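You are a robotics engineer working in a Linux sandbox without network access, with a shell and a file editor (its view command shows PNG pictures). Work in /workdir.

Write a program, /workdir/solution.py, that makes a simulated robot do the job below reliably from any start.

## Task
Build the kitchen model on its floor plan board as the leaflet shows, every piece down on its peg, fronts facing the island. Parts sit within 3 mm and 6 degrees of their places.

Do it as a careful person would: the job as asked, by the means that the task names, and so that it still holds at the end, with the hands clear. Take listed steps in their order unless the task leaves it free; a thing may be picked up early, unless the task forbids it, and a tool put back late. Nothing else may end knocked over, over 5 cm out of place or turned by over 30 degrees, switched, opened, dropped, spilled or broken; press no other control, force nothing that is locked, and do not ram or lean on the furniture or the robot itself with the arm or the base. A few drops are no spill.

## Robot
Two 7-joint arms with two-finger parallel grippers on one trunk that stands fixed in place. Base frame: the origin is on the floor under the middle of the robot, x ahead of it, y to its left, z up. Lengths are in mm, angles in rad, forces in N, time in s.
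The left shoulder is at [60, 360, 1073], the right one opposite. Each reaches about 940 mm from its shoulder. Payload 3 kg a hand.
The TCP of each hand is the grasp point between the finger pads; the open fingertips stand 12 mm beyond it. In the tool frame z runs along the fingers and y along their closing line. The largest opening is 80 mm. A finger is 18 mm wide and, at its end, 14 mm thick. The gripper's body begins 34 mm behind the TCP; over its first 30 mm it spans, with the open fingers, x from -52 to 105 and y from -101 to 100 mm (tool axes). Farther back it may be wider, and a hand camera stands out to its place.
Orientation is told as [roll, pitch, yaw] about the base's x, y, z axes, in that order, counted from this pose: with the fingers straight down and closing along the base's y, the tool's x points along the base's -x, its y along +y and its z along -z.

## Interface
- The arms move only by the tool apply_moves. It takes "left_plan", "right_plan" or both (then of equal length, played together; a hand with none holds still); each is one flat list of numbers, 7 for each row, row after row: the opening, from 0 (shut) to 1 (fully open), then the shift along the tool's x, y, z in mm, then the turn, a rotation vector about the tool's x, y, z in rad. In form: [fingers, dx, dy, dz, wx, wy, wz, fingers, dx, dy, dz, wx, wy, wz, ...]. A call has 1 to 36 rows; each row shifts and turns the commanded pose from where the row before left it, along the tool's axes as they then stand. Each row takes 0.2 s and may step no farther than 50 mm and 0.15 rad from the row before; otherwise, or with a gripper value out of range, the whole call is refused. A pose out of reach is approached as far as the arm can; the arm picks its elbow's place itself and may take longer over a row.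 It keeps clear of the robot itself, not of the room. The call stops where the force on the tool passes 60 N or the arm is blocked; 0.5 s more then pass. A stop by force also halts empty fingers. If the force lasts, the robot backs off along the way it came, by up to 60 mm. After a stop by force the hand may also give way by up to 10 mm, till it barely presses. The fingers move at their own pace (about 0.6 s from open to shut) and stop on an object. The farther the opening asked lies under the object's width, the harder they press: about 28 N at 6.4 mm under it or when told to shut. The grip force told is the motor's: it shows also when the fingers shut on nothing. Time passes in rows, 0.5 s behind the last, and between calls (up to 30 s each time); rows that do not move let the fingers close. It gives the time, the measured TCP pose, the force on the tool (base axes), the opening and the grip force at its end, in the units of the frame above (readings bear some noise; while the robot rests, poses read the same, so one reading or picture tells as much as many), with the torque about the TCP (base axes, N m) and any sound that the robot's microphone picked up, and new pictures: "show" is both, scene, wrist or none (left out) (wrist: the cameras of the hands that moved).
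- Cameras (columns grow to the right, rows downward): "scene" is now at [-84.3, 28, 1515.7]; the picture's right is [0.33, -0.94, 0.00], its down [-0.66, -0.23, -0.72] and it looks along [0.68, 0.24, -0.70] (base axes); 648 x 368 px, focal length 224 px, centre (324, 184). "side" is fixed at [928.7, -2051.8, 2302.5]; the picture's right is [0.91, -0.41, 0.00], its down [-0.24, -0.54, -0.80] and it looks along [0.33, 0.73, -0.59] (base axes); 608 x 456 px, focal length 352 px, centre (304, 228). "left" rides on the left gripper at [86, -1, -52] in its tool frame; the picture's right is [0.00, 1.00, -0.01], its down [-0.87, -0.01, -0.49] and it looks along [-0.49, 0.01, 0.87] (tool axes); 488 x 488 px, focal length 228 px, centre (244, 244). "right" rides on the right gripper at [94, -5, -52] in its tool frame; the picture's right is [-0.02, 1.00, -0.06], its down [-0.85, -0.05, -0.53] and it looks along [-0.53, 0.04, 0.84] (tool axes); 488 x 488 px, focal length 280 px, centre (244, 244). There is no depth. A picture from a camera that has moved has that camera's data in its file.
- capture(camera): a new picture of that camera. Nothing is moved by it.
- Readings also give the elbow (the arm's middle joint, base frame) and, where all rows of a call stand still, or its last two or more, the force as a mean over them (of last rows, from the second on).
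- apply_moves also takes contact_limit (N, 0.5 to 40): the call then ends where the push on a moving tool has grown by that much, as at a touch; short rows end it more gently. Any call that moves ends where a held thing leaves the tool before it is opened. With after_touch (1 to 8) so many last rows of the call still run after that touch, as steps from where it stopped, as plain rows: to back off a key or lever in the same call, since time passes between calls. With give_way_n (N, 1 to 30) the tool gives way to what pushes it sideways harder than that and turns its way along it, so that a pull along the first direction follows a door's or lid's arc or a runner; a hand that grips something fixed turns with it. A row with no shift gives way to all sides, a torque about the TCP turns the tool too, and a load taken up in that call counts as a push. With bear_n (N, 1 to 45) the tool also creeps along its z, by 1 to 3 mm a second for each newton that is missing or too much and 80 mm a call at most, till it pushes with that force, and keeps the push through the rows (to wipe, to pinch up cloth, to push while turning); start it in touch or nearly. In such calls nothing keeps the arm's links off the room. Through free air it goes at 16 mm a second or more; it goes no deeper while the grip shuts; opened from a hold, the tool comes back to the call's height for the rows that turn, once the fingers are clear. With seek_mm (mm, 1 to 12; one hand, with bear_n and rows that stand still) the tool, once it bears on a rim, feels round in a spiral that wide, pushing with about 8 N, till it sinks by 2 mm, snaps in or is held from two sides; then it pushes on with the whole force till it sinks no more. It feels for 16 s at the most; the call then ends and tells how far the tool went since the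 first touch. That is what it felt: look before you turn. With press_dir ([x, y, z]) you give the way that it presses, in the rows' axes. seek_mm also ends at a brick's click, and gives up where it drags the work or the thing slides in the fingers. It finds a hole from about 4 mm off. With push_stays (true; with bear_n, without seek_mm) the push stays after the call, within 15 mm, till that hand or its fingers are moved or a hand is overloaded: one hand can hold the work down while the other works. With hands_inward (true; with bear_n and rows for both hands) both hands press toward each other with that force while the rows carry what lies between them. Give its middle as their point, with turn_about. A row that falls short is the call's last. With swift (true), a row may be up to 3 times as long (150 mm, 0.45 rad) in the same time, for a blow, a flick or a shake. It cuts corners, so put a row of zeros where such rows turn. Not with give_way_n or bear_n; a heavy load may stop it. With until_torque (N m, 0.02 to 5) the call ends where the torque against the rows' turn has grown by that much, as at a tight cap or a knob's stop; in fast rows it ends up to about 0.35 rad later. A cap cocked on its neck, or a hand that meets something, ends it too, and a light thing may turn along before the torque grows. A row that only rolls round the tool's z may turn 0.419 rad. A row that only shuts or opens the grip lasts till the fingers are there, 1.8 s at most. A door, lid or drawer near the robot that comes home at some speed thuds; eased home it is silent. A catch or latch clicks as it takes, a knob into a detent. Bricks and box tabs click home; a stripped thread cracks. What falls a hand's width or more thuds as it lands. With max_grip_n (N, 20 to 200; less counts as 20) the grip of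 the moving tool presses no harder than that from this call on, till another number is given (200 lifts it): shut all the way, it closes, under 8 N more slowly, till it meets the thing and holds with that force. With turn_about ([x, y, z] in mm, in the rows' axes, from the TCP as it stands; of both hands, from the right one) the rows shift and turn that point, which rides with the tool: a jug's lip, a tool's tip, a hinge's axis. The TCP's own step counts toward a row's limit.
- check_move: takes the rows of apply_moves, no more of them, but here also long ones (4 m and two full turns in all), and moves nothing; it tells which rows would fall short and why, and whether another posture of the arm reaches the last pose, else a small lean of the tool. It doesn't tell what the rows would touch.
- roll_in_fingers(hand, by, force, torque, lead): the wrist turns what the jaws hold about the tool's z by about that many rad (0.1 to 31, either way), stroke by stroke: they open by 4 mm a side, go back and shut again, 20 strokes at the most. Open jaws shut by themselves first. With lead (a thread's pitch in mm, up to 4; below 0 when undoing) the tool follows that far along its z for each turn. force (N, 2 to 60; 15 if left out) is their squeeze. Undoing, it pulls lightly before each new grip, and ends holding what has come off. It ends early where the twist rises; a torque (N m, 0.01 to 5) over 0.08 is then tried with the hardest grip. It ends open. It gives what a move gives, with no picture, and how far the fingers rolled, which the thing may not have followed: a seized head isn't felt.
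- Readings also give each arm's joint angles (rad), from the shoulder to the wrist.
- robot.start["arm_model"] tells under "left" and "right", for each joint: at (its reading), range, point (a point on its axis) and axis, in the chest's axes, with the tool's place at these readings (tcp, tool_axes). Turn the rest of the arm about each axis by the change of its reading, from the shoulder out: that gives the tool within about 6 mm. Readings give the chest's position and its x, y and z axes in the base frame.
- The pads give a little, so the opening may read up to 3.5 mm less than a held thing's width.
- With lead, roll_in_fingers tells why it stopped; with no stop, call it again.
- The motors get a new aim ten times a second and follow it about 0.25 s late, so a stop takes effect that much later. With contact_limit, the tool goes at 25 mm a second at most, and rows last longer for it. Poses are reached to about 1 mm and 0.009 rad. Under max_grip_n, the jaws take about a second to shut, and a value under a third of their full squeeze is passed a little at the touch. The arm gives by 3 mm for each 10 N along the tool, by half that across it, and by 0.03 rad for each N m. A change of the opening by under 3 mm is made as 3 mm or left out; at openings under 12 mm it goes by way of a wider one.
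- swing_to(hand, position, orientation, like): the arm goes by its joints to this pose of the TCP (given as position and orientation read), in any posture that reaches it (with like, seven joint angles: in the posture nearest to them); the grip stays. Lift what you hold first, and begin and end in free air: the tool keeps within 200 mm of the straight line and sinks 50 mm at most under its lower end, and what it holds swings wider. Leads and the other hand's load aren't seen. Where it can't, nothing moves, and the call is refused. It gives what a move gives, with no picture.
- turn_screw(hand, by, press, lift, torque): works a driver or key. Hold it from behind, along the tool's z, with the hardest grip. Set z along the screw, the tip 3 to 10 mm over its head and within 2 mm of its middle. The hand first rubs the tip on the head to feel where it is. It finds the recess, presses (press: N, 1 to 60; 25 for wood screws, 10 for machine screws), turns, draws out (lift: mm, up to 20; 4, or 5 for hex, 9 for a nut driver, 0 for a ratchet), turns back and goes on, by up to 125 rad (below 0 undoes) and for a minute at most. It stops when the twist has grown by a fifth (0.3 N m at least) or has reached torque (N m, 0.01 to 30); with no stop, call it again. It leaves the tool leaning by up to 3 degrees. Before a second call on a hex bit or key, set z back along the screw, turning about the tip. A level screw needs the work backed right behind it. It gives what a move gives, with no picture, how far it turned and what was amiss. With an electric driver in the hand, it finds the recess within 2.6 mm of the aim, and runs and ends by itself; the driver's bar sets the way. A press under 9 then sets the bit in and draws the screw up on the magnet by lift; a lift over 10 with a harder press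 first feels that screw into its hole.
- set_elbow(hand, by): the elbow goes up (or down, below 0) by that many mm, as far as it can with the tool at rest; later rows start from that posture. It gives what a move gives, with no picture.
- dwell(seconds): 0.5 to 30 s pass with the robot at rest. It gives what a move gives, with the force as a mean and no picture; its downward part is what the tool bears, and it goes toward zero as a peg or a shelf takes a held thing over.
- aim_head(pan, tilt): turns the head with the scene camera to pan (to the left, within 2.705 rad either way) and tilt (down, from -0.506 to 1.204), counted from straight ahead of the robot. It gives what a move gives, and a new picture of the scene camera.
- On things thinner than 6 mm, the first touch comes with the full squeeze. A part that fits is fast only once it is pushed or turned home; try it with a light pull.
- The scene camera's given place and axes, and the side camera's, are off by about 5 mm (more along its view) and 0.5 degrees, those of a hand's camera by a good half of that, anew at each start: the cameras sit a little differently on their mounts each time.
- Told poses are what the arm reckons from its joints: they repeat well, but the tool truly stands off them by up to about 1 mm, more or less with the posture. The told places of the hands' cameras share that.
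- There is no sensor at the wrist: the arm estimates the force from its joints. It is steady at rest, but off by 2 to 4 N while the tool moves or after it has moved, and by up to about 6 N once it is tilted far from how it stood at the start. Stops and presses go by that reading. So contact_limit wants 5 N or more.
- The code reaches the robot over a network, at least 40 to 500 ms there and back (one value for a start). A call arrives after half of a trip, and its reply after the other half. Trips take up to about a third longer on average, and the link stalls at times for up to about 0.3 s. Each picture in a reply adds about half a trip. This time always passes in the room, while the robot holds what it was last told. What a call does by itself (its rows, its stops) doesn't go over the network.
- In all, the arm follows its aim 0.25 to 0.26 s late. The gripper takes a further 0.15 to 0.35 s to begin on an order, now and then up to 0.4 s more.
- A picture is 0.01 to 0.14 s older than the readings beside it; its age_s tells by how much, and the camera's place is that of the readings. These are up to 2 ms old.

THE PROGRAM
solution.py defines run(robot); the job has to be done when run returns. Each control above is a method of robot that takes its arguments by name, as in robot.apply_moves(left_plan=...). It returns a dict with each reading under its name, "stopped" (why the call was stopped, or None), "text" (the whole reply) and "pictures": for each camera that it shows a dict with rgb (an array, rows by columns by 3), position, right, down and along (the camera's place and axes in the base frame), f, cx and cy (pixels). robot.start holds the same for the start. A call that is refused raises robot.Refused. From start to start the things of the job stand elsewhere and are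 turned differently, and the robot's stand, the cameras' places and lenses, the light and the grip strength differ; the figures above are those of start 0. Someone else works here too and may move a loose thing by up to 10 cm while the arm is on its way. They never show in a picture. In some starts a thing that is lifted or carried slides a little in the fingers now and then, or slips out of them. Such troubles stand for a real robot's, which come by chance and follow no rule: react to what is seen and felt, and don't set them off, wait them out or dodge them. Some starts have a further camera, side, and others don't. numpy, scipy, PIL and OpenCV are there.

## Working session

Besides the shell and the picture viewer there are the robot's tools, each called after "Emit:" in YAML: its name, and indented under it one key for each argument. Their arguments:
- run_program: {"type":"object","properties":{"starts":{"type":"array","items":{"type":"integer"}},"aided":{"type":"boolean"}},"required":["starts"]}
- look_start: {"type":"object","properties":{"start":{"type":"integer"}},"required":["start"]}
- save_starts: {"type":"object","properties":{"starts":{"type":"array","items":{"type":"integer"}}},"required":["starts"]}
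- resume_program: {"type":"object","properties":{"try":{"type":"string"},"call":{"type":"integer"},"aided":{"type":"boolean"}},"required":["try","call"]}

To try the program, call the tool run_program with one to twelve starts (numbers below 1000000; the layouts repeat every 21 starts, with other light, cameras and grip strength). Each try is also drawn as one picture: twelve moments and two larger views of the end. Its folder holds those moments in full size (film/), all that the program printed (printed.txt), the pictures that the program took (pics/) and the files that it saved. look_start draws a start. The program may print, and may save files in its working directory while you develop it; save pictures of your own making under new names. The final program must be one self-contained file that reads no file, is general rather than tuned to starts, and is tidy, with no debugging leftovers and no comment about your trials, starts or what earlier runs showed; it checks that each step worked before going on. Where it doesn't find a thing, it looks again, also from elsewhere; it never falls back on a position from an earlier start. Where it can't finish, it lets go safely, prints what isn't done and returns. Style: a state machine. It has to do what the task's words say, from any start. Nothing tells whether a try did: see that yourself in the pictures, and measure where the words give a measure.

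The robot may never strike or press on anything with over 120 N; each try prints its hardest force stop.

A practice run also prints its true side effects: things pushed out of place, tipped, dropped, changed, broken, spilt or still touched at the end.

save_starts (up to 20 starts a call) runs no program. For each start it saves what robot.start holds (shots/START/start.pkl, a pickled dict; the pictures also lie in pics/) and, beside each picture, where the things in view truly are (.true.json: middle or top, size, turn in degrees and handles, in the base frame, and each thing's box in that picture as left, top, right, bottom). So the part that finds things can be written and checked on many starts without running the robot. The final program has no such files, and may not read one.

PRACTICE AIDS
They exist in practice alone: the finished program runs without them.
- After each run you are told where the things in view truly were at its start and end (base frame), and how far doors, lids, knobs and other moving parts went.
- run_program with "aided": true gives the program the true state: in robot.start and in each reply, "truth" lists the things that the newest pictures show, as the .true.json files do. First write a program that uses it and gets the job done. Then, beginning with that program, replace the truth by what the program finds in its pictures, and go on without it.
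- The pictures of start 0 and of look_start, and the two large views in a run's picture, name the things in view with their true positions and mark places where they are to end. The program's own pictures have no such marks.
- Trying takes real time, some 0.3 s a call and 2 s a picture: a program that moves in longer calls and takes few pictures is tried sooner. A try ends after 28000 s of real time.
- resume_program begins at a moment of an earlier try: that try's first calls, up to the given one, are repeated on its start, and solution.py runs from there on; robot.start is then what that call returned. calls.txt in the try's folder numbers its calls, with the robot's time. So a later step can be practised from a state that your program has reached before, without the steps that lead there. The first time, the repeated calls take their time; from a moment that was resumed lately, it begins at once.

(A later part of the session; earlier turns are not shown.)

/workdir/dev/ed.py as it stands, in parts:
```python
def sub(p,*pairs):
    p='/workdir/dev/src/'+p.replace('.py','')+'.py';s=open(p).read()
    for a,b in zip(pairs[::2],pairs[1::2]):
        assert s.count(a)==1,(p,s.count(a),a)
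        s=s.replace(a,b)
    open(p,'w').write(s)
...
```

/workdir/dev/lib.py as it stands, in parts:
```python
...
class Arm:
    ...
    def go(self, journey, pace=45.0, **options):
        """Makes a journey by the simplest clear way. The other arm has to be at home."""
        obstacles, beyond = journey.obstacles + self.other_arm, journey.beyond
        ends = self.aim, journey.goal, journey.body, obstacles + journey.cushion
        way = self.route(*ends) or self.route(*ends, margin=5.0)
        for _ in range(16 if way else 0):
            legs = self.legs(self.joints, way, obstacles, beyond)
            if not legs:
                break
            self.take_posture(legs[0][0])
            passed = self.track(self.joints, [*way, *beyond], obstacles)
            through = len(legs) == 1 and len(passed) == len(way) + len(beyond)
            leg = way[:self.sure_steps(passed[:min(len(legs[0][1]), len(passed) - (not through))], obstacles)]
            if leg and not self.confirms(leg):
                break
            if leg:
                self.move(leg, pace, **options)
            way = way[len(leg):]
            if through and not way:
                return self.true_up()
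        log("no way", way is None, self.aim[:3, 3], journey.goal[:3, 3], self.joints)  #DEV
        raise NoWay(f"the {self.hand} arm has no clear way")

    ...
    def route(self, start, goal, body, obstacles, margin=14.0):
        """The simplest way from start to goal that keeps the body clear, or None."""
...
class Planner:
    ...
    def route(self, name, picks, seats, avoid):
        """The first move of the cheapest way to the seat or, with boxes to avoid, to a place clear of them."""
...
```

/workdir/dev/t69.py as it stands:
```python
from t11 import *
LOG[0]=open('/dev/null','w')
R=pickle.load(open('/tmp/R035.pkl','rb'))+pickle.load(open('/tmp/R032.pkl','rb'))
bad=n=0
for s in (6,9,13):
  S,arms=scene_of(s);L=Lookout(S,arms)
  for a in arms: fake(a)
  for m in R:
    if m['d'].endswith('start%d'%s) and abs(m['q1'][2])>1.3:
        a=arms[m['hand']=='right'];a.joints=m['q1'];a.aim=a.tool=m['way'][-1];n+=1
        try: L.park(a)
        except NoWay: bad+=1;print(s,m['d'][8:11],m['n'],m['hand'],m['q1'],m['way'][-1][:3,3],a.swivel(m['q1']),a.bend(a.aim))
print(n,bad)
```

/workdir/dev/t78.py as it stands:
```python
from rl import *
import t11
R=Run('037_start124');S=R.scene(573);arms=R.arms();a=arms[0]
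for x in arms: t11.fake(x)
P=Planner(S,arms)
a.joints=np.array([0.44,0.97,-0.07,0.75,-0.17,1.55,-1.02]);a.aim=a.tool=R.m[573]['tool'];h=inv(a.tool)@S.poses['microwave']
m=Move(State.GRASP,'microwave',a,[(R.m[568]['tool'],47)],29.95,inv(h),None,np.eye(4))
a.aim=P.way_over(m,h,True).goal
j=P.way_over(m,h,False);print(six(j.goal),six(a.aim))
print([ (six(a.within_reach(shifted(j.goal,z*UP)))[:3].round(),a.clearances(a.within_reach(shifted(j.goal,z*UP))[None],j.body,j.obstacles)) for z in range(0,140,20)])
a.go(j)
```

```bash
cd /workdir/dev; cat src/65_plan.py
```

```text
# ---------------------------------------------------------------- planning

STOP_COST, BLOCKER_COST = 4.0, 6.0      # of setting a piece down on the way, and of moving another one aside
RULED_OUT = 30.0


class State(enum.Enum):
    OVERVIEW = enum.auto()      # find the table and the board
    CALIBRATE = enum.auto()     # measure the board and the hands' cameras
    SEARCH = enum.auto()        # look for what is missing or in doubt
    CHOOSE = enum.auto()        # plan the next move
    REACH = enum.auto()         # go above the piece and see that all is in place
    SLIDE = enum.auto()         # draw a wall that lies on its face to where it can be taken
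    SHOVE = enum.auto()         # push that wall against the room's wall
    SCOOP = enum.auto()         # take it up by one side
    GRASP = enum.auto()         # take the piece and lift it
    CARRY = enum.auto()         # bring it above its seat or a free place
    SEAT = enum.auto()          # lower it on its peg
    SET_DOWN = enum.auto()      # lower it on a free place
    RELEASE = enum.auto()       # let go and see how it stands
    RECOVER = enum.auto()       # free the hand after a trouble
    INSPECT = enum.auto()       # look the whole model over
    FINISH = enum.auto()        # take the hands away and report


@dataclasses.dataclass
class Move:
    """One pick and place or, without a grip, a push."""

    action: State               # what the hand does once it has reached the piece
    name: str
    arm: Arm
    stroke: list                # tool poses and openings, from where the fingers go down to where they shut
    width: float = 0.0
    grip: np.ndarray = None     # the tool pose in the piece's frame
    target: np.ndarray = None   # where the piece is set down, if not on its seat
    turn: np.ndarray = None     # how it is turned on its seat, if it fits in several ways
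    settles: bool = False       # whether it may tip or roll when it is let go

    entry = property(lambda self: self.stroke[0][0])
    opening = property(lambda self: self.stroke[0][1])
    tools = property(lambda self: [tool for tool, _ in self.stroke])
    tool = property(lambda self: self.stroke[-1][0])


class Planner:
    """Finds the next move for a piece. Its lists of grips hold the left arm's, then the right arm's."""

    def __init__(self, scene, arms):
        self.scene, self.arms = scene, arms
        self.grips = {name: Grips(name, scene.kit[name], scene.scale) for name in PIECES}
        self.setbacks = []      # hands and tool poses that didn't work out, each with a cost

    def rate(self, name, places, obstacles, among=True):
        among = np.split(np.broadcast_to(among, 2 * len(self.grips[name].poses)), 2)
        rated = [self.grips[name].rate(arm, places, obstacles, self.scene.floor, pick)
                 for arm, pick in zip(self.arms, among)]
        return (np.hstack([costs + self.reluctance(arm, tools) for arm, (costs, tools) in zip(self.arms, rated)]),
                np.hstack([tools for _, tools in rated]))

    def reluctance(self, arm, tools):
        """What earlier setbacks add to the cost of the tool poses; too many rule them out."""
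        total = sum((cost * ramp(np.linalg.norm((tools - tool) * [90, 90, 90, 1], axis=(-2, -1)), 40, 10)
                     for hand, tool, cost in self.setbacks if hand == arm.hand), np.zeros(tools.shape[:-2]))
        return np.where(total > 16, np.inf, total)

    def fixtures(self, name):
        """What will be in the way for certain when it is the piece's turn."""
        scene = self.scene
        return scene.things(name, *scene.loose()) + Boxes.union(
            scene.boxes(other, scene.seat(other)) for other in earlier(name) if other not in scene.seated)

    def picks(self, name, obstacles, tilting):
        """The cost of each grip where the piece is now, its tool pose and, if tilted, the fingers' share of the tilt."""
        T, grips = self.scene.poses[name], self.grips[name]
        costs, tools = (rows[0] for rows in self.rate(name, [T], obstacles))
        shares = np.zeros(len(costs))
        for tilt in (-0.2, 0.2, -0.35, 0.35, -0.52, 0.52) if tilting else ():
            rated = [grips.rate_tilted(arm, T, tilt, obstacles, self.scene.floor) for arm in self.arms]
            tilted, ends, firsts = map(np.concatenate, zip(*rated))
            tilted += np.concatenate([self.reluctance(arm, part[1]) for arm, part in zip(self.arms, rated)])
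            better = tilted < costs
            costs[better], tools[better], shares[better] = tilted[better], ends[better], firsts[better]
        return costs, tools, shares

    def hindrance(self, name, points):
        """How much the piece, left at each point, would be in the way of those that come before it."""
        scene, total = self.scene, np.zeros(len(points))
        for other in earlier(name):
            if other in scene.loose():
                for T in (scene.poses[other], scene.seat(other)):
                    higher = scene.floor + scene.kit[name].size[2] > scene.boxes(other, T).top() + 20
                    total += ramp(np.linalg.norm(points[:, :2] - T[:2, 3], axis=1), 165 if higher else 80, 60)
        return 2 * total

    def spots(self, name, count, staying):
        """Free points of the table or the board to set a piece down on, and a cost for each."""
        scene, shape = self.scene, self.scene.kit[name]
        radius = np.linalg.norm(shape.size[:2]) / 2
        half = np.array(TABLE_SIZE) / 2 - radius - 20
        points = apply(scene.table, level_grid(-half, half, 15, 0)).reshape(-1, 3)
        points[:, 2] = scene.floor_at(points)
        rim = np.abs((np.abs(apply(inv(scene.board), points)[:, :2]) - scene.kit["board"].size[:2] / 2).max(1))
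        things = scene.screens(name) + scene.boxes("board")[1:] + ROOM.at(scene.table)
        room = np.minimum(things.distances(points + 4 * UP), rim + 4) - radius
        heads = things.distances(points + (shape.size[2] + 36) * UP)
        tools = np.array([pose(point + shape.size[2] * UP, FINGERS_DOWN) for point in points])
        reach = sum(ramp(arm.span(tools), SPAN[1] + 60, SPAN[1] - 10) for arm in self.arms)
        detour = sum(np.linalg.norm(points - T[:3, 3], axis=1) for T in (scene.poses[name], scene.seat(name)))
        edge = ramp((np.abs(apply(inv(scene.table), points)[:, :2]) - half).max(1), -60, 0)
        costs = ramp(room, 35, 8) + edge + detour / 500 + staying * self.hindrance(name, points)
        order = np.where((room > 8) & (reach > 0), costs + 2 * ramp(heads, 120, 40) - reach, np.inf)
        for _ in range(count):
            i = order.argmin()
            if np.isfinite(order[i]):
                yield points[i], costs[i]
            order[np.linalg.norm(points - points[i], axis=1) < 65] = np.inf

    def places(self, name, turns, count, avoid=None):
        """For each free point and each way to rest there: the piece's poses, turned all round, and their cost."""
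        scene, shape = self.scene, self.scene.kit[name]
        others = scene.screens(name) + scene.boxes("board")[1:] + (avoid or Boxes()).grown(8)
        for (point, cost), R in itertools.product(self.spots(name, count, avoid is not None), turns):
            alike = turns_alike(name) if abs(R[2, 2]) > 0.99 else 1
            turned = [shape.resting(rot_z(yaw) @ R, point) for yaw in np.arange(0, 6.2 / alike, np.pi / 6)]
            nearby = others + scene.boxes("board")[:int(point[2] < scene.floor + 1)]
            turned = [T for T in turned if shape.boxes.at(T).gap(nearby, 10) > 8]
            if turned:
                yield turned, cost + STOP_COST

    def stops(self, name, count, among, avoid):
        """Places to stand a piece at, the cost of each, and the cost of each grip there."""
        places, costs, rows = [], [], [np.zeros((0, 2 * len(self.grips[name].poses)))]
        for turned, cost in self.places(name, [np.eye(3)], count, avoid):
            places, costs = places + turned, costs + [cost] * len(turned)
            rows.append(self.rate(name, turned, self.scene.things(name), among)[0])
        return places, np.array(costs), np.concatenate(rows)

    def route(self, name, picks, seats, avoid):
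        """The first move of the cheapest way to the seat or, with boxes to avoid, to a place clear of them."""
        costs, tools, shares = picks
        to_go, targets = np.where(avoid is None, seats, np.inf), [None] * len(seats)
        handy = cheapest(costs) | cheapest(seats)
        for count, among in ((14, handy), (5, True)):
            if (costs + to_go).min() < (7 if among is handy else np.inf):
                break
            places, extras, table = self.stops(name, count, among, avoid)
            if not places:
                continue
            later = np.minimum((table + seats).min(1), table.min(1) + 2 * STOP_COST + 2)
            values = extras + np.where(avoid is None, np.inf, later)
            for _ in range(3):
                values = np.minimum(values, (table + to_go).min(1) + extras)
                options = table + values[:, None]
                for i in np.flatnonzero(options.min(0) < to_go):
                    to_go[i], targets[i] = options[:, i].min(), places[options[:, i].argmin()]
        i = (costs + to_go).argmin()
        log("route", name, costs[i], to_go[i])  #DEV
        return self.move(name, i, tools[i], shares[i], targets[i]) if np.isfinite(costs[i] + to_go[i]) else None

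    def move(self, name, i, tool, share, target):
        """The move with the grip of that number."""
        scene, grips = self.scene, self.grips[name]
        side, number = divmod(i, len(grips.poses))
        arm, width = self.arms[side], grips.widths[number]
        grip = min(grips.alike @ grips.poses[number], key=lambda grip: apart(scene.poses[name] @ grip, tool)[1])
        place = scene.seat(name) if target is None else target
        end = self.rate(name, [place], scene.things(name), np.arange(2 * len(grips.poses)) == i)[1][0, i] @ inv(grip)
        tilt = apart(scene.poses[name] @ grip, tool)[1]
        stroke = (grips.tilting(scene.poses[name], grip, tool, width, share) if tilt > 0.1
                  else [(tool, self.opening(name, arm, tool, width))])
        log("move", name, arm.hand, "tool", tool[:3, 3], tool[:3, 2], width, stroke[0][1], "grip", grip[:3, 3], "to", end[:3, 3], target is None, tilt)  #DEV
        return Move(State.GRASP, name, arm, stroke, width, grip, None if target is None else end, inv(place) @ end)

    def opening(self, name, arm, tool, width):
        """How far the fingers have room to open round a piece."""
        gaps = np.minimum(FULL_GAP, width + FINGER_PLAY + np.arange(11))
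        rooms = np.array([arm.body(gap)[:4].at(tool).gap(self.scene.things(name)) for gap in gaps])
        return gaps[np.minimum.accumulate(rooms > np.minimum(rooms[0] - 0.3, (gaps - width) / 2))].max()

    def has_room(self, move, tool):
        hand = move.arm.body(move.width + FINGER_PLAY - 2).at(tool) + move.arm.wrist_boxes(tool[None])
        things = self.scene.things(move.name)
        return (hand.gap(things) > -0.5 and move.arm.reaches(tool, -3)
                and self.grips[move.name].pad_room(tool[None], move.width, things)[0] > -0.5)

    def approach(self, name, T, load):
        """The level shift that keeps a load best off its neighbours at a place, and the rise that takes it above them."""
        others = self.scene.screens(name)
        shifts = [np.zeros(3), *lifted(circle(6, sides=8), 0) @ self.scene.board[:3, :3].T]
        aside = max(shifts, key=lambda shift: load.at(pose(shift + 14 * UP)).gap(others, 7))
        near = self.scene.boxes(name, T).gaps(others, 25).min(0) < 22
        return aside, others[near].top() + 12 - self.scene.boxes(name, T).bottom() if near.any() else 0

    def way_in(self, move):
        """The journey of the empty hand to above the piece."""
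        body = move.arm.body(move.opening)
        above = move.arm.within_reach(shifted(move.entry, max(self.scene.rise_to_clear(body.at(move.entry)), 40) * UP))
        return Journey(above, body, self.scene.things() + self.scene.top(), (*move.arm.sweep(above, move.entry), *move.tools),
                       self.scene.headroom())

    def goal(self, move, held):
        """The tool pose that has the held piece at its target."""
        return (self.scene.seat(move.name) @ move.turn if move.target is None else move.target) @ inv(held)

    def load(self, move, held):
        """The hand with the held piece, in the tool frame."""
        return move.arm.body(move.width) + self.scene.boxes(move.name, held)

    def sag(self, move, held, tool):
        """How far the held piece could slide down in the fingers at that tool pose."""
        return sag_of(self.scene.kit[move.name], held, -tool[2, :3])

    def lift(self, move, held, tool):
        return move.arm.within_reach(shifted(tool, (self.sag(move, held, tool) + 14) * UP))

    def way_over(self, move, held, high):
        """The journey of the held piece to just above its peg, or so high that it clears all even if it slides."""
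        scene, goal, load = self.scene, self.goal(move, held), self.load(move, held)
        aside, rise = self.approach(move.name, goal @ held, load.at(goal))
        height = peg_height(move.name) * scene.scale + 6
        if high:
            sag = self.sag(move, held, goal)
            height = max(rise, height) + max(sag, 12)
            load += scene.boxes(move.name, shifted(held, -sag * goal[2, :3])).grown(-3)
        hover = move.arm.within_reach(shifted(goal, aside + height * UP))
        return Journey(hover, load, scene.things(move.name) + scene.top(), (goal,))

    def feasible(self, move):
        """Rehearses a move; what the arm can't do is noted as a setback."""
        arm, joints = move.arm, move.arm.joints
        journeys = [(arm.aim, self.way_in(move))]
        if move.action is State.GRASP:
            held = inv(move.grip)
            journeys.append((self.lift(move, held, move.tool), self.way_over(move, held, True)))
        for start, journey in journeys:
            joints = arm.rehearse(joints, start, journey)
            if joints is None:
                log("infeasible", six(journey.beyond[-1]))  #DEV
                self.setbacks += [(arm.hand, journey.beyond[-1], RULED_OUT), (arm.hand, move.tool, 2.0)]
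                return False
        return True

    def forget_rehearsals(self):
        """What an arm couldn't do from one posture it may do from another."""
        self.setbacks = [setback for setback in self.setbacks if setback[2] < RULED_OUT]

    def prospects(self, name, places):
        """What it will cost to stand a piece up that is laid down in each of these poses."""
        standing = self.stops(name, 2, True, None)[2].min(0, initial=np.inf)
        return (self.rate(name, places, self.scene.things(name), np.isfinite(standing))[0] + standing).min(1, initial=20)

    def refuge(self, move, held):
        """A place close by to set the held piece down at."""
< truncated 3 characters >     scene, name, options = self.scene, move.name, []
        for (turned, cost), rise in itertools.product(self.places(name, standing_turns(name), 6), (0, 5)):
            tools = (np.array(turned)[:, None] @ self.grips[name].alike @ inv(held)).reshape(-1, 4, 4)
            costs = hand_costs(move.arm, shifted(tools, rise * UP), move.width + FINGER_PLAY, scene.things(name), scene.floor)
            costs += cost + rise + self.reluctance(move.arm, tools)
            options += [option for option in zip(costs, tools @ held) if np.isfinite(option[0])]
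        if not options:
            raise Trouble(f"there is no place to set the {name} down")
        costs, places = map(np.array, zip(*sorted(options, key=lambda option: option[0] - 8 * upright(option[1]))[:50]))
        return places[0] if upright(places[0]) else places[np.argmin(costs + self.prospects(name, places))]

    def rough_picks(self, name):
        """Moves that take a piece, even close to the room's wall or askew so that the fingers turn it; with their costs."""
        scene, grips = self.scene, self.grips[name]
        things = scene.things(name)[1:] + ROOM[:1].at(scene.table).grown(-18)
        for skew, rise, arm in itertools.product((0, -0.25, 0.25, -0.5, 0.5, -0.7, 0.7), (0, 3, 5), self.arms):
            T = nudged(scene.poses[name], np.array([0, 0, 0, 0, 0, skew]), scene.middle(name))
            (costs,), (tools,) = grips.rate(arm, [shifted(T, rise * UP)], things, scene.floor, ~grips.by_corners | (not skew))
            for i in np.flatnonzero(np.isfinite(costs)):
                gap = min(FULL_GAP, grips.widths[i] + FINGER_PLAY + 45 * abs(skew))
                move = Move(State.GRASP, name, arm, [(tools[i], gap)], grips.widths[i], inv(T) @ tools[i])
                if not skew or arm.body(gap).at(tools[i]).gap(things + scene.boxes(name), 3) > 1:
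                    yield costs[i] + 25 * abs(skew) + rise / 2 + self.reluctance(arm, tools[i]), move

    def salvage(self, name):
        """The move that brings a piece into the open, and lets it settle there from as near upright as the hand can."""
        scene, shape, options = self.scene, self.scene.kit[name], []
        play, reach = (0.03, 60) if name == "wall" else (min(0.35, 0.5 * shape.size[:2].min() / shape.size[2]), 75)
        for (cost, move), lean in itertools.product(self.rough_picks(name), np.radians(range(-reach, reach + 1, 5))):
            T = shape.resting(rot([0, lean, 0]) @ FINGERS_DOWN @ move.grip[:3, :3].T, 0 * UP)
            tilt = np.arccos(np.clip(T[2, 2], -1, 1))
            if min(tilt, abs(tilt - np.pi / 2)) < play and move.arm.body(move.width)[4:].at(T @ move.grip).bottom() > 1:
                options += [(cost + 15 * tilt, move, T)] * bool(np.isfinite(cost))
        points, things = [point for point, _ in self.spots(name, 5, False)], scene.things(name)
        for _, move, T in sorted(options, key=lambda option: option[0])[:300]:
            rise = max(0, 1 - move.arm.body(move.width).at(T @ move.grip).bottom())
            places = np.array([pose(point + rise * UP, rot_z(yaw)) @ T for point in points for yaw in np.arange(12) * np.pi / 6])
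            costs = (hand_costs(move.arm, places @ move.grip, move.width + FINGER_PLAY, things, scene.floor)
                     + self.reluctance(move.arm, places @ move.grip))
            costs[shape.boxes.at_each(places).gaps(things, 9).reshape(len(places), -1).min(1) < 8] = np.inf
            if rise < 6 and np.isfinite(costs).any():
                if T[2, 2] < 0.7:
                    costs[np.isfinite(costs)] += self.prospects(name, places[np.isfinite(costs)])
                log("move", name, move.arm.hand, "tool", move.tool[:3, 3], move.tool[:3, 2], move.width, move.opening, "salvage", _, six(places[costs.argmin()]), np.degrees(np.arccos(min(1, T[2, 2]))))  #DEV
                return dataclasses.replace(move, target=places[costs.argmin()], settles=True)
        return None

    def hand_room(self, arm, stroke):
        return Boxes.union(arm.body(gap).at(tool) + arm.wrist_boxes(tool[None]) for tool, gap in stroke)

    def scoop(self, T, finger):
        """The move that scoops the wall up where it lies against the room's wall, and the wall's poses on the way."""
        scene = self.scene
        stroke, poses = scooping(T, scene.scale, scene.floor, scene.table[:3, 1], finger)
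        return Move(State.SCOOP, "wall", self.arms[0], stroke, 16 * scene.scale, inv(poses[-1]) @ stroke[-1][0]), poses

    def shoves(self, T, margin=0):
        """The moves that push the wall from that pose to be scooped up, each with its cost and the room that it needs."""
        scene, shape, arm, options = self.scene, self.scene.kit["wall"], self.arms[0], []
        way, distance = scene.table[:3, 1], scene.to_backstop(shape.boxes.at(T))
        obstacles = (scene.screens(*scene.loose()) + scene.boxes("board") + ROOM[1:].at(scene.table)).grown(margin)
        for finger in (-1, 1) if abs(T[:3, 0] @ way) > np.cos(0.16) and distance < 125 else ():
            scoop, poses = self.scoop(scene.berth(apply(T, shape.middle) + distance * way, T[:3, 2]), finger)
            lead = np.min(apply(T, shape.hull) @ way) - np.min(apply(poses[0], shape.hull) @ way) - 3
            stroke = [(shifted(scoop.entry, ahead * way + SHOVE_HEIGHT * UP), FULL_GAP) for ahead in np.linspace(lead, 20, 5)]
            cost = max(hand_costs(arm, tool[None], gap, obstacles, scene.floor - 3)[0] for tool, gap in stroke + scoop.stroke)
            move, room = Move(State.SHOVE, "wall", arm, stroke), shape.boxes.at_each(np.array([T, *poses]))
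            move.note = "scoop", finger, round(distance), round(arm.span(scoop.tool))  #DEV
            if room.gap(obstacles) > 1:
                options.append((cost + distance / 60 + self.reluctance(arm, move.tool) + self.reluctance(arm, scoop.tool),
                                move, room + self.hand_room(arm, stroke + scoop.stroke)))
        return [option for option in options if np.isfinite(option[0])]

    def berths(self, margin):
        """Level poses of the wall from which it can be shoved and scooped up, with the cost and the room of that."""
        scene = self.scene
        for x, distance, head in itertools.product(range(-210, 241, 30), (45, 70, 100), (-1, 1)):
            point = apply(scene.table, (x, BACKSTOP - distance - scene.kit["wall"].size[0] / 2, 0))
            level, resting = (scene.berth(point, head * scene.table[:3, 0], slope) for slope in (0, SLOPE))
            for cost, _, room in sorted(self.shoves(resting, margin), key=lambda option: option[0])[:1]:
                yield level, cost, room

    def slide_ways(self, start, goal):
        """The best ways for the wall from start to goal, each with its cost. Its cupboards would drag its rest along."""
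        scene, shape = self.scene, self.scene.kit["wall"]
        ways, middle = [], pose(shape.middle)
        for aside in lifted(np.vstack([(0, 0), circle(50, sides=12), circle(100, sides=12)]), 0):
            corners = np.array([start, shifted(start, aside), goal]) @ middle
            ways.append([between(a, b, share) for a, b, count in zip(corners, corners[1:], (4, 9))
                         for share in np.linspace(0, 1, count)])
        steps = np.linalg.norm(np.gradient(np.array(ways)[..., :3, 3], axis=1), axis=2)
        ways = np.array(ways) @ inv(middle)
        swept = shape.boxes.at_each(ways.reshape(-1, 4, 4))
        rest, others = (swept.gaps(boxes, 8).min(1, initial=8).reshape(*steps.shape, -1) for boxes in (
            scene.pieces(*ORDER), scene.things("rest", *scene.loose())))
        costs = np.sum(steps * (1 + (8 - rest) @ [0.5, 1.5]), 1) / 200
        costs[others.min((1, 2)) < min(others[0, 0].min() - 1, 4)] = np.inf
        return [(ways[i], costs[i]) for i in np.argsort(costs)[:3] if np.isfinite(costs[i])]

    def slides(self, T, obstacles):
        """The moves that slide the wall to where it can be scooped up, each with its cost and the room that it needs."""
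        scene, shape, arm, options = self.scene, self.scene.kit["wall"], self.arms[0], []
        under = scene.middle("wall") * [1, 1, 0] + scene.floor * UP
        start = shape.resting(lying(T[:3, 2]), under)
        holds = np.array(list(sliding_holds(scene.scale)))
        holds = holds[np.argsort(hand_costs(arm, start @ holds, SLIDE_GAP, obstacles, scene.floor))[:36]]
        tips = np.array([apply(start @ hold, [(0, y, 12) for y in (-38, 38)]) for hold in holds])
        on_rest = ramp(scene.pieces(*ORDER).distances(tips.reshape(-1, 3)), 60, 15).reshape(-1, 2).max(1)
        for goal, later, room in list(self.berths(12)) or self.berths(0):
            for way, cost in self.slide_ways(start, goal):
                tools = way @ holds[:, None]
                usable = arm.reaches(tools).all(1) & (np.abs(np.diff(arm.lean_and_heading(tools)[1])).max(1) < 1)
                if usable.any():
                    tools = tools[usable]
                    costs = hand_costs(arm, tools.reshape(-1, 4, 4), SLIDE_GAP, obstacles, scene.floor).reshape(len(tools), -1)
                    costs = costs.max(1) + 3 * on_rest[usable] + self.reluctance(arm, tools[:, -1])
                    move = Move(State.SLIDE, "wall", arm, [(tool, SLIDE_GAP) for tool in tools[costs.argmin()]])
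                    move.note = "slide", round(later, 1), round(cost, 1), costs.min().round(1); move.way = way  #DEV
                    options.append((later + cost + costs.min(), move,
                                    room + shape.boxes.at_each(way) + self.hand_room(arm, move.stroke)))
        return [option for option in options if np.isfinite(option[0])]

    def raise_wall(self, waiting):
        """The next move towards getting the wall off its face."""
        T, fixed = self.scene.poses["wall"], self.scene.things(*self.scene.loose())
        options = [(cost, move, self.touching(room, "wall"), room)
                   for cost, move, room in self.shoves(T) or self.slides(T, fixed)]
        for _, move, names, room in sorted(options, key=lambda option: option[0] + len(option[2]))[:6]:
            log("tipping", _, move.note, names)  #DEV
            move = self.clearing([(names, room)], waiting) if names else move
            if move:
                return move
        return None

    def put_back(self):
        """The move that returns the wall's rest to its place, if it has been dragged along."""
        now, place = self.scene.poses.get("rest"), self.scene.rest_place
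        if now is None or place is None:
            return None
        place = min(place, place @ FLIP, key=lambda T: apart(now, T)[1])
        distance, angle = apart(now, place)
        log("rest off", distance, angle)  #DEV
        (picks, tools), (ends, _) = (self.rate("rest", [T], self.scene.things("rest")) for T in (now, place))
        if (distance < 30 and angle < 0.3) or not np.isfinite(picks + ends).any():
            return None
        i = (picks + ends).argmin()
        return self.move("rest", i, tools[0, i], 0, place)

    def blockers(self, name, costs, tools):
        """For the grips that the fewest loose pieces stand in the way of: those pieces and the room the hand needs."""
        grips, options = self.grips[name], {}
        for i in np.argsort(costs)[:min(150, np.isfinite(costs).sum())]:
            side, grip = divmod(i, len(grips.poses))
            arm = self.arms[side]
            hand = arm.body(grips.widths[grip] + FINGER_PLAY).at(tools[i]) + arm.wrist_boxes(tools[i:i + 1])
            names = self.touching(hand, name)
            options.setdefault(names, (costs[i] + BLOCKER_COST * (len(names) + ("wall" in names)), names, hand))
        return [option[1:] for option in sorted(options.values(), key=lambda option: option[0])[:4]]

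    def touching(self, boxes, name):
        return tuple(other for other in self.scene.loose() if other != name and self.scene.boxes(other).gap(boxes, 6) < 4)

    def clearing(self, options, waiting):
        """A move that takes a piece out of the room that a hand needs."""
        for names, room in options if len(waiting) < 4 else ():
            for name in names if not set(names) & set(waiting) else ():
                move = self.plan(name, room, waiting)
                if move:
                    return move
        return None

    def plan(self, name, avoid=None, waiting=()):
        """The next move towards seating a piece or, with boxes to avoid, towards leaving it clear of them."""
        scene, waiting = self.scene, (*waiting, name)
        things, fixed = scene.things(name), scene.things(name, *scene.loose())
        seats = self.rate(name, [scene.seat(name)], things if avoid is None else self.fixtures(name))[0][0]
        seats += 3 * STOP_COST * np.tile(self.grips[name].by_corners, 2)
        if avoid is None:
            room = scene.boxes(name, scene.seat(name))
            if self.touching(room, name):
                return self.clearing([(self.touching(room, name), room)], waiting)
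            if not np.isfinite(seats).any():
                costs, tools = self.rate(name, [scene.seat(name)], fixed)
                return self.clearing(self.blockers(name, costs[0], tools[0]), waiting)
        if name == "wall" and face_down(scene.poses[name]):
            return self.raise_wall(waiting)
        for tilting in (False, True):
            picks = self.picks(name, things, tilting)
            move = np.isfinite(picks[0]).any() and self.route(name, picks, seats, avoid)
            move = move or self.clearing(self.blockers(name, *self.picks(name, fixed, tilting)[:2]), waiting)
            if move:
                return move
        return self.salvage(name) if avoid is None else None

    def proposal(self, via_table):
        """Frees what the next piece would shut in, then goes on with that piece, if wanted by way of a free place."""
        scene, name = self.scene, self.scene.next_piece()
        fixed = scene.things(*scene.loose())
        built = fixed + scene.boxes(name, scene.seat(name))
        for other in scene.loose():
            if other != name and np.linalg.norm(scene.middle(other) - scene.seat(name)[:3, 3]) < 350:
                before, after = (self.picks(other, things, False)[0].min() for things in (fixed, built))
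                move = after > max(before + 1, 5) and self.plan(other, scene.boxes(other).grown(30))
                if move:
                    return move
        via_table &= upright(scene.poses[name])
        return via_table and self.plan(name, scene.boxes(name).grown(30)) or self.plan(name)

    def next_move(self, via_table=False):
        for _ in range(24):
            move = self.proposal(via_table)
            if not move or self.feasible(move):
                return move
        return None


def cheapest(costs, count=16):
    """Marks each arm's cheapest grips."""
    return np.concatenate([part <= np.sort(part)[count] for part in np.split(costs, 2)]) & np.isfinite(costs)
```

```bash
cd /workdir/dev; sh build.sh; python3 t78.py 2>&1 | tail -20; cat ed.py; cat build.sh; cat par.sh; nproc
```

```text
[ 786.36   93.94  862.87 -110.22 -126.99  -14.41] [ 774.91   98.91  995.63 -110.22 -126.99  -14.41]
[(array([786.,  94., 863.]), array([7.1])), (array([786.,  94., 883.]), array([7.52])), (array([785.,  94., 903.]), array([7.11])), (array([784.,  95., 923.]), array([6.36])), (array([782.,  96., 943.]), array([5.33])), (array([780.,  97., 963.]), array([5.12])), (array([777.,  98., 983.]), array([24.]))]
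no way True [774.91  98.91 995.63] [786.36  93.94 862.87] [ 0.44  0.97 -0.07  0.75 -0.17  1.55 -1.02]
Traceback (most recent call last):
  File "/workdir/dev/t78.py", line 11, in <module>
    a.go(j)
    ~~~~^^^
  File "/workdir/dev/lib.py", line 1672, in go
    raise NoWay(f"the {self.hand} arm has no clear way")
lib.NoWay: the left arm has no clear way
def sub(p,*pairs):
    p='/workdir/dev/src/'+p.replace('.py','')+'.py';s=open(p).read()
    for a,b in zip(pairs[::2],pairs[1::2]):
        assert s.count(a)==1,(p,s.count(a),a)
        s=s.replace(a,b)
    open(p,'w').write(s)
def cut(p,a,b,new):
    """replace from marker a up to (not incl.) marker b (None = end)"""
    p='/workdir/dev/src/'+p.replace('.py','')+'.py';s=open(p).read();assert s.count(a)==1,(p,s.count(a),a)
    i=s.index(a);j=len(s) if b is None else s.index(b,i+1)
    open(p,'w').write(s[:i]+new+s[j:])
#!/bin/sh
cd /workdir/dev; cat src/*.py > lib.py
grep -v '#DEV$' lib.py > final.py
case "$1" in dev) cp lib.py ../solution.py;; final) cp final.py ../solution.py;; esac
python3 -c "import lib" && (python3 -m pyflakes final.py 2>/dev/null || true)
#!/bin/sh
export OMP_NUM_THREADS=1 OPENBLAS_NUM_THREADS=1
(timeout 570 python3 $1 1 2 3 4 5 6 7 8 9 10 > /tmp/a.txt 2>&1 &  timeout 570 python3 $1 12 13 14 15 16 17 18 19 20 21 > /tmp/b.txt 2>&1; wait); cat /tmp/a.txt /tmp/b.txt | grep -v '^  File "/nix' | cut -c1-${2:-400}
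2
```

```bash
cd /workdir/dev; python3 - <<'E'
from ed import *
sub('40_arm','''        way = self.route(*ends) or self.route(*ends, margin=5.0)
''','''        margins = (14.0, 5.0, 2.5) if "contact_limit" in options else (14.0, 5.0)
        way = next(filter(None, (self.route(*ends, margin) for margin in margins)), None)
''')
E
sh build.sh; python3 t78.py 2>&1 | tail -5; time sh par.sh t11.py 200
```

```text
    a.go(j)
    ~~~~^^^
  File "/workdir/dev/lib.py", line 1673, in go
    raise NoWay(f"the {self.hand} arm has no clear way")
lib.NoWay: the left arm has no clear way
1 25 36 x x corn dish oven<sin wide micr<wal frid<wal SLIDE wall~ {'swings': 16, ('visit', True): 24} {7: 10, 3: 16, 1: 12, 2: 1}
2 25 15 micr<nar pant<nar narr draw sink frid<wid left<wal hob {'swings': 15, ('visit', True): 24} {4: 23, 7: 2, 2: 2}
3 21 16 frid<cor narr sink oven {'swings': 5, ('visit', True): 24} {7: 1}
4 22 24 oven<nar draw~<nar narr frid<wid slab {'swings': 21, ('visit', True): 24, 'limit': 1} {4: 47}
5 26 25 dish oven<wal pant<wal SLIDE wall~ wall micr slab<pan hob {'swings': 5, ('visit', True): 24} {7: 2}
6 21 19 micr<dra draw sink slab {'swings': 6, ('visit', True): 24} {}
7 21 11 pant<nar narr sink micr {'swings': 5, ('visit', True): 24} {7: 2}
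8 23 16 corn draw SLIDE wall~ wall hob {'swings': 5, ('visit', True): 24} {}
9 22 20 narr dish bowl<wal frid oven {'swings': 20, ('visit', True): 24} {7: 8}
10 19 14 draw wide wall~ {'swings': 13, ('visit', True): 24} {}
12 21 18 narr draw sink oven x x {'swings': 12, ('visit', True): 24} {7: 33, 1: 4, 3: 8}
13 24 23 pant<cor corn sink hob<wal SLIDE wall~ wall {'swings': 14, ('visit', True): 24} {7: 88, 2: 2}
14 25 22 oven<cor narr frid<wal SLIDE wall~ wall micr pant {'swings': 10, ('visit', True): 24} {4: 4}
15 21 17 narr draw wide slab {'swings': 24, ('visit', True): 24} {7: 30, 1: 3}
16 20 14 narr draw dish {'swings': 14, ('visit', True): 24} {}
17 18 11 pant {'swings': 14, ('visit', True): 23} {4: 35, 7: 1}
18 22 15 micr<cor draw wall~ oven pant hob {'swings': 11, ('visit', True): 24} {}
19 23 16 corn oven<nar pant<dra draw sink micr<wid wall~ {'swings': 11, ('visit', True): 24} {}
20 22 26 corn isla<wal SLIDE wall~ frid {'swings': 14, ('visit', True): 24} {7: 15, 2: 1}
21 27 31 sink wide micr<wal oven<wal pant<wal SLIDE wall~ wall frid hob {'swings': 4, ('visit', True): 24} {4: 9}
real	3m26.342s
user	6m39.707s
sys	0m1.831s
```

```bash
cd /workdir/dev; sed -i 's/^a.go(j)/a.go(j,10,contact_limit=9);print("ok",six(a.aim))/' t78.py; python3 t78.py 2>&1 | tail -3; timeout 500 python3 t69.py 2>&1 | tail -30
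```

```text
[ 786.36   93.94  862.87 -110.22 -126.99  -14.41] [ 774.91   98.91  995.63 -110.22 -126.99  -14.41]
[(array([786.,  94., 863.]), array([7.1])), (array([786.,  94., 883.]), array([7.52])), (array([785.,  94., 903.]), array([7.11])), (array([784.,  95., 923.]), array([6.36])), (array([782.,  96., 943.]), array([5.33])), (array([780.,  97., 963.]), array([5.12])), (array([777.,  98., 983.]), array([24.]))]
ok [ 786.36   93.94  862.87 -110.22 -126.99  -14.41]
153 0
```

```bash
cd /workdir/dev; sh build.sh dev; cp -r src src_038
```

```text
(no output)
```

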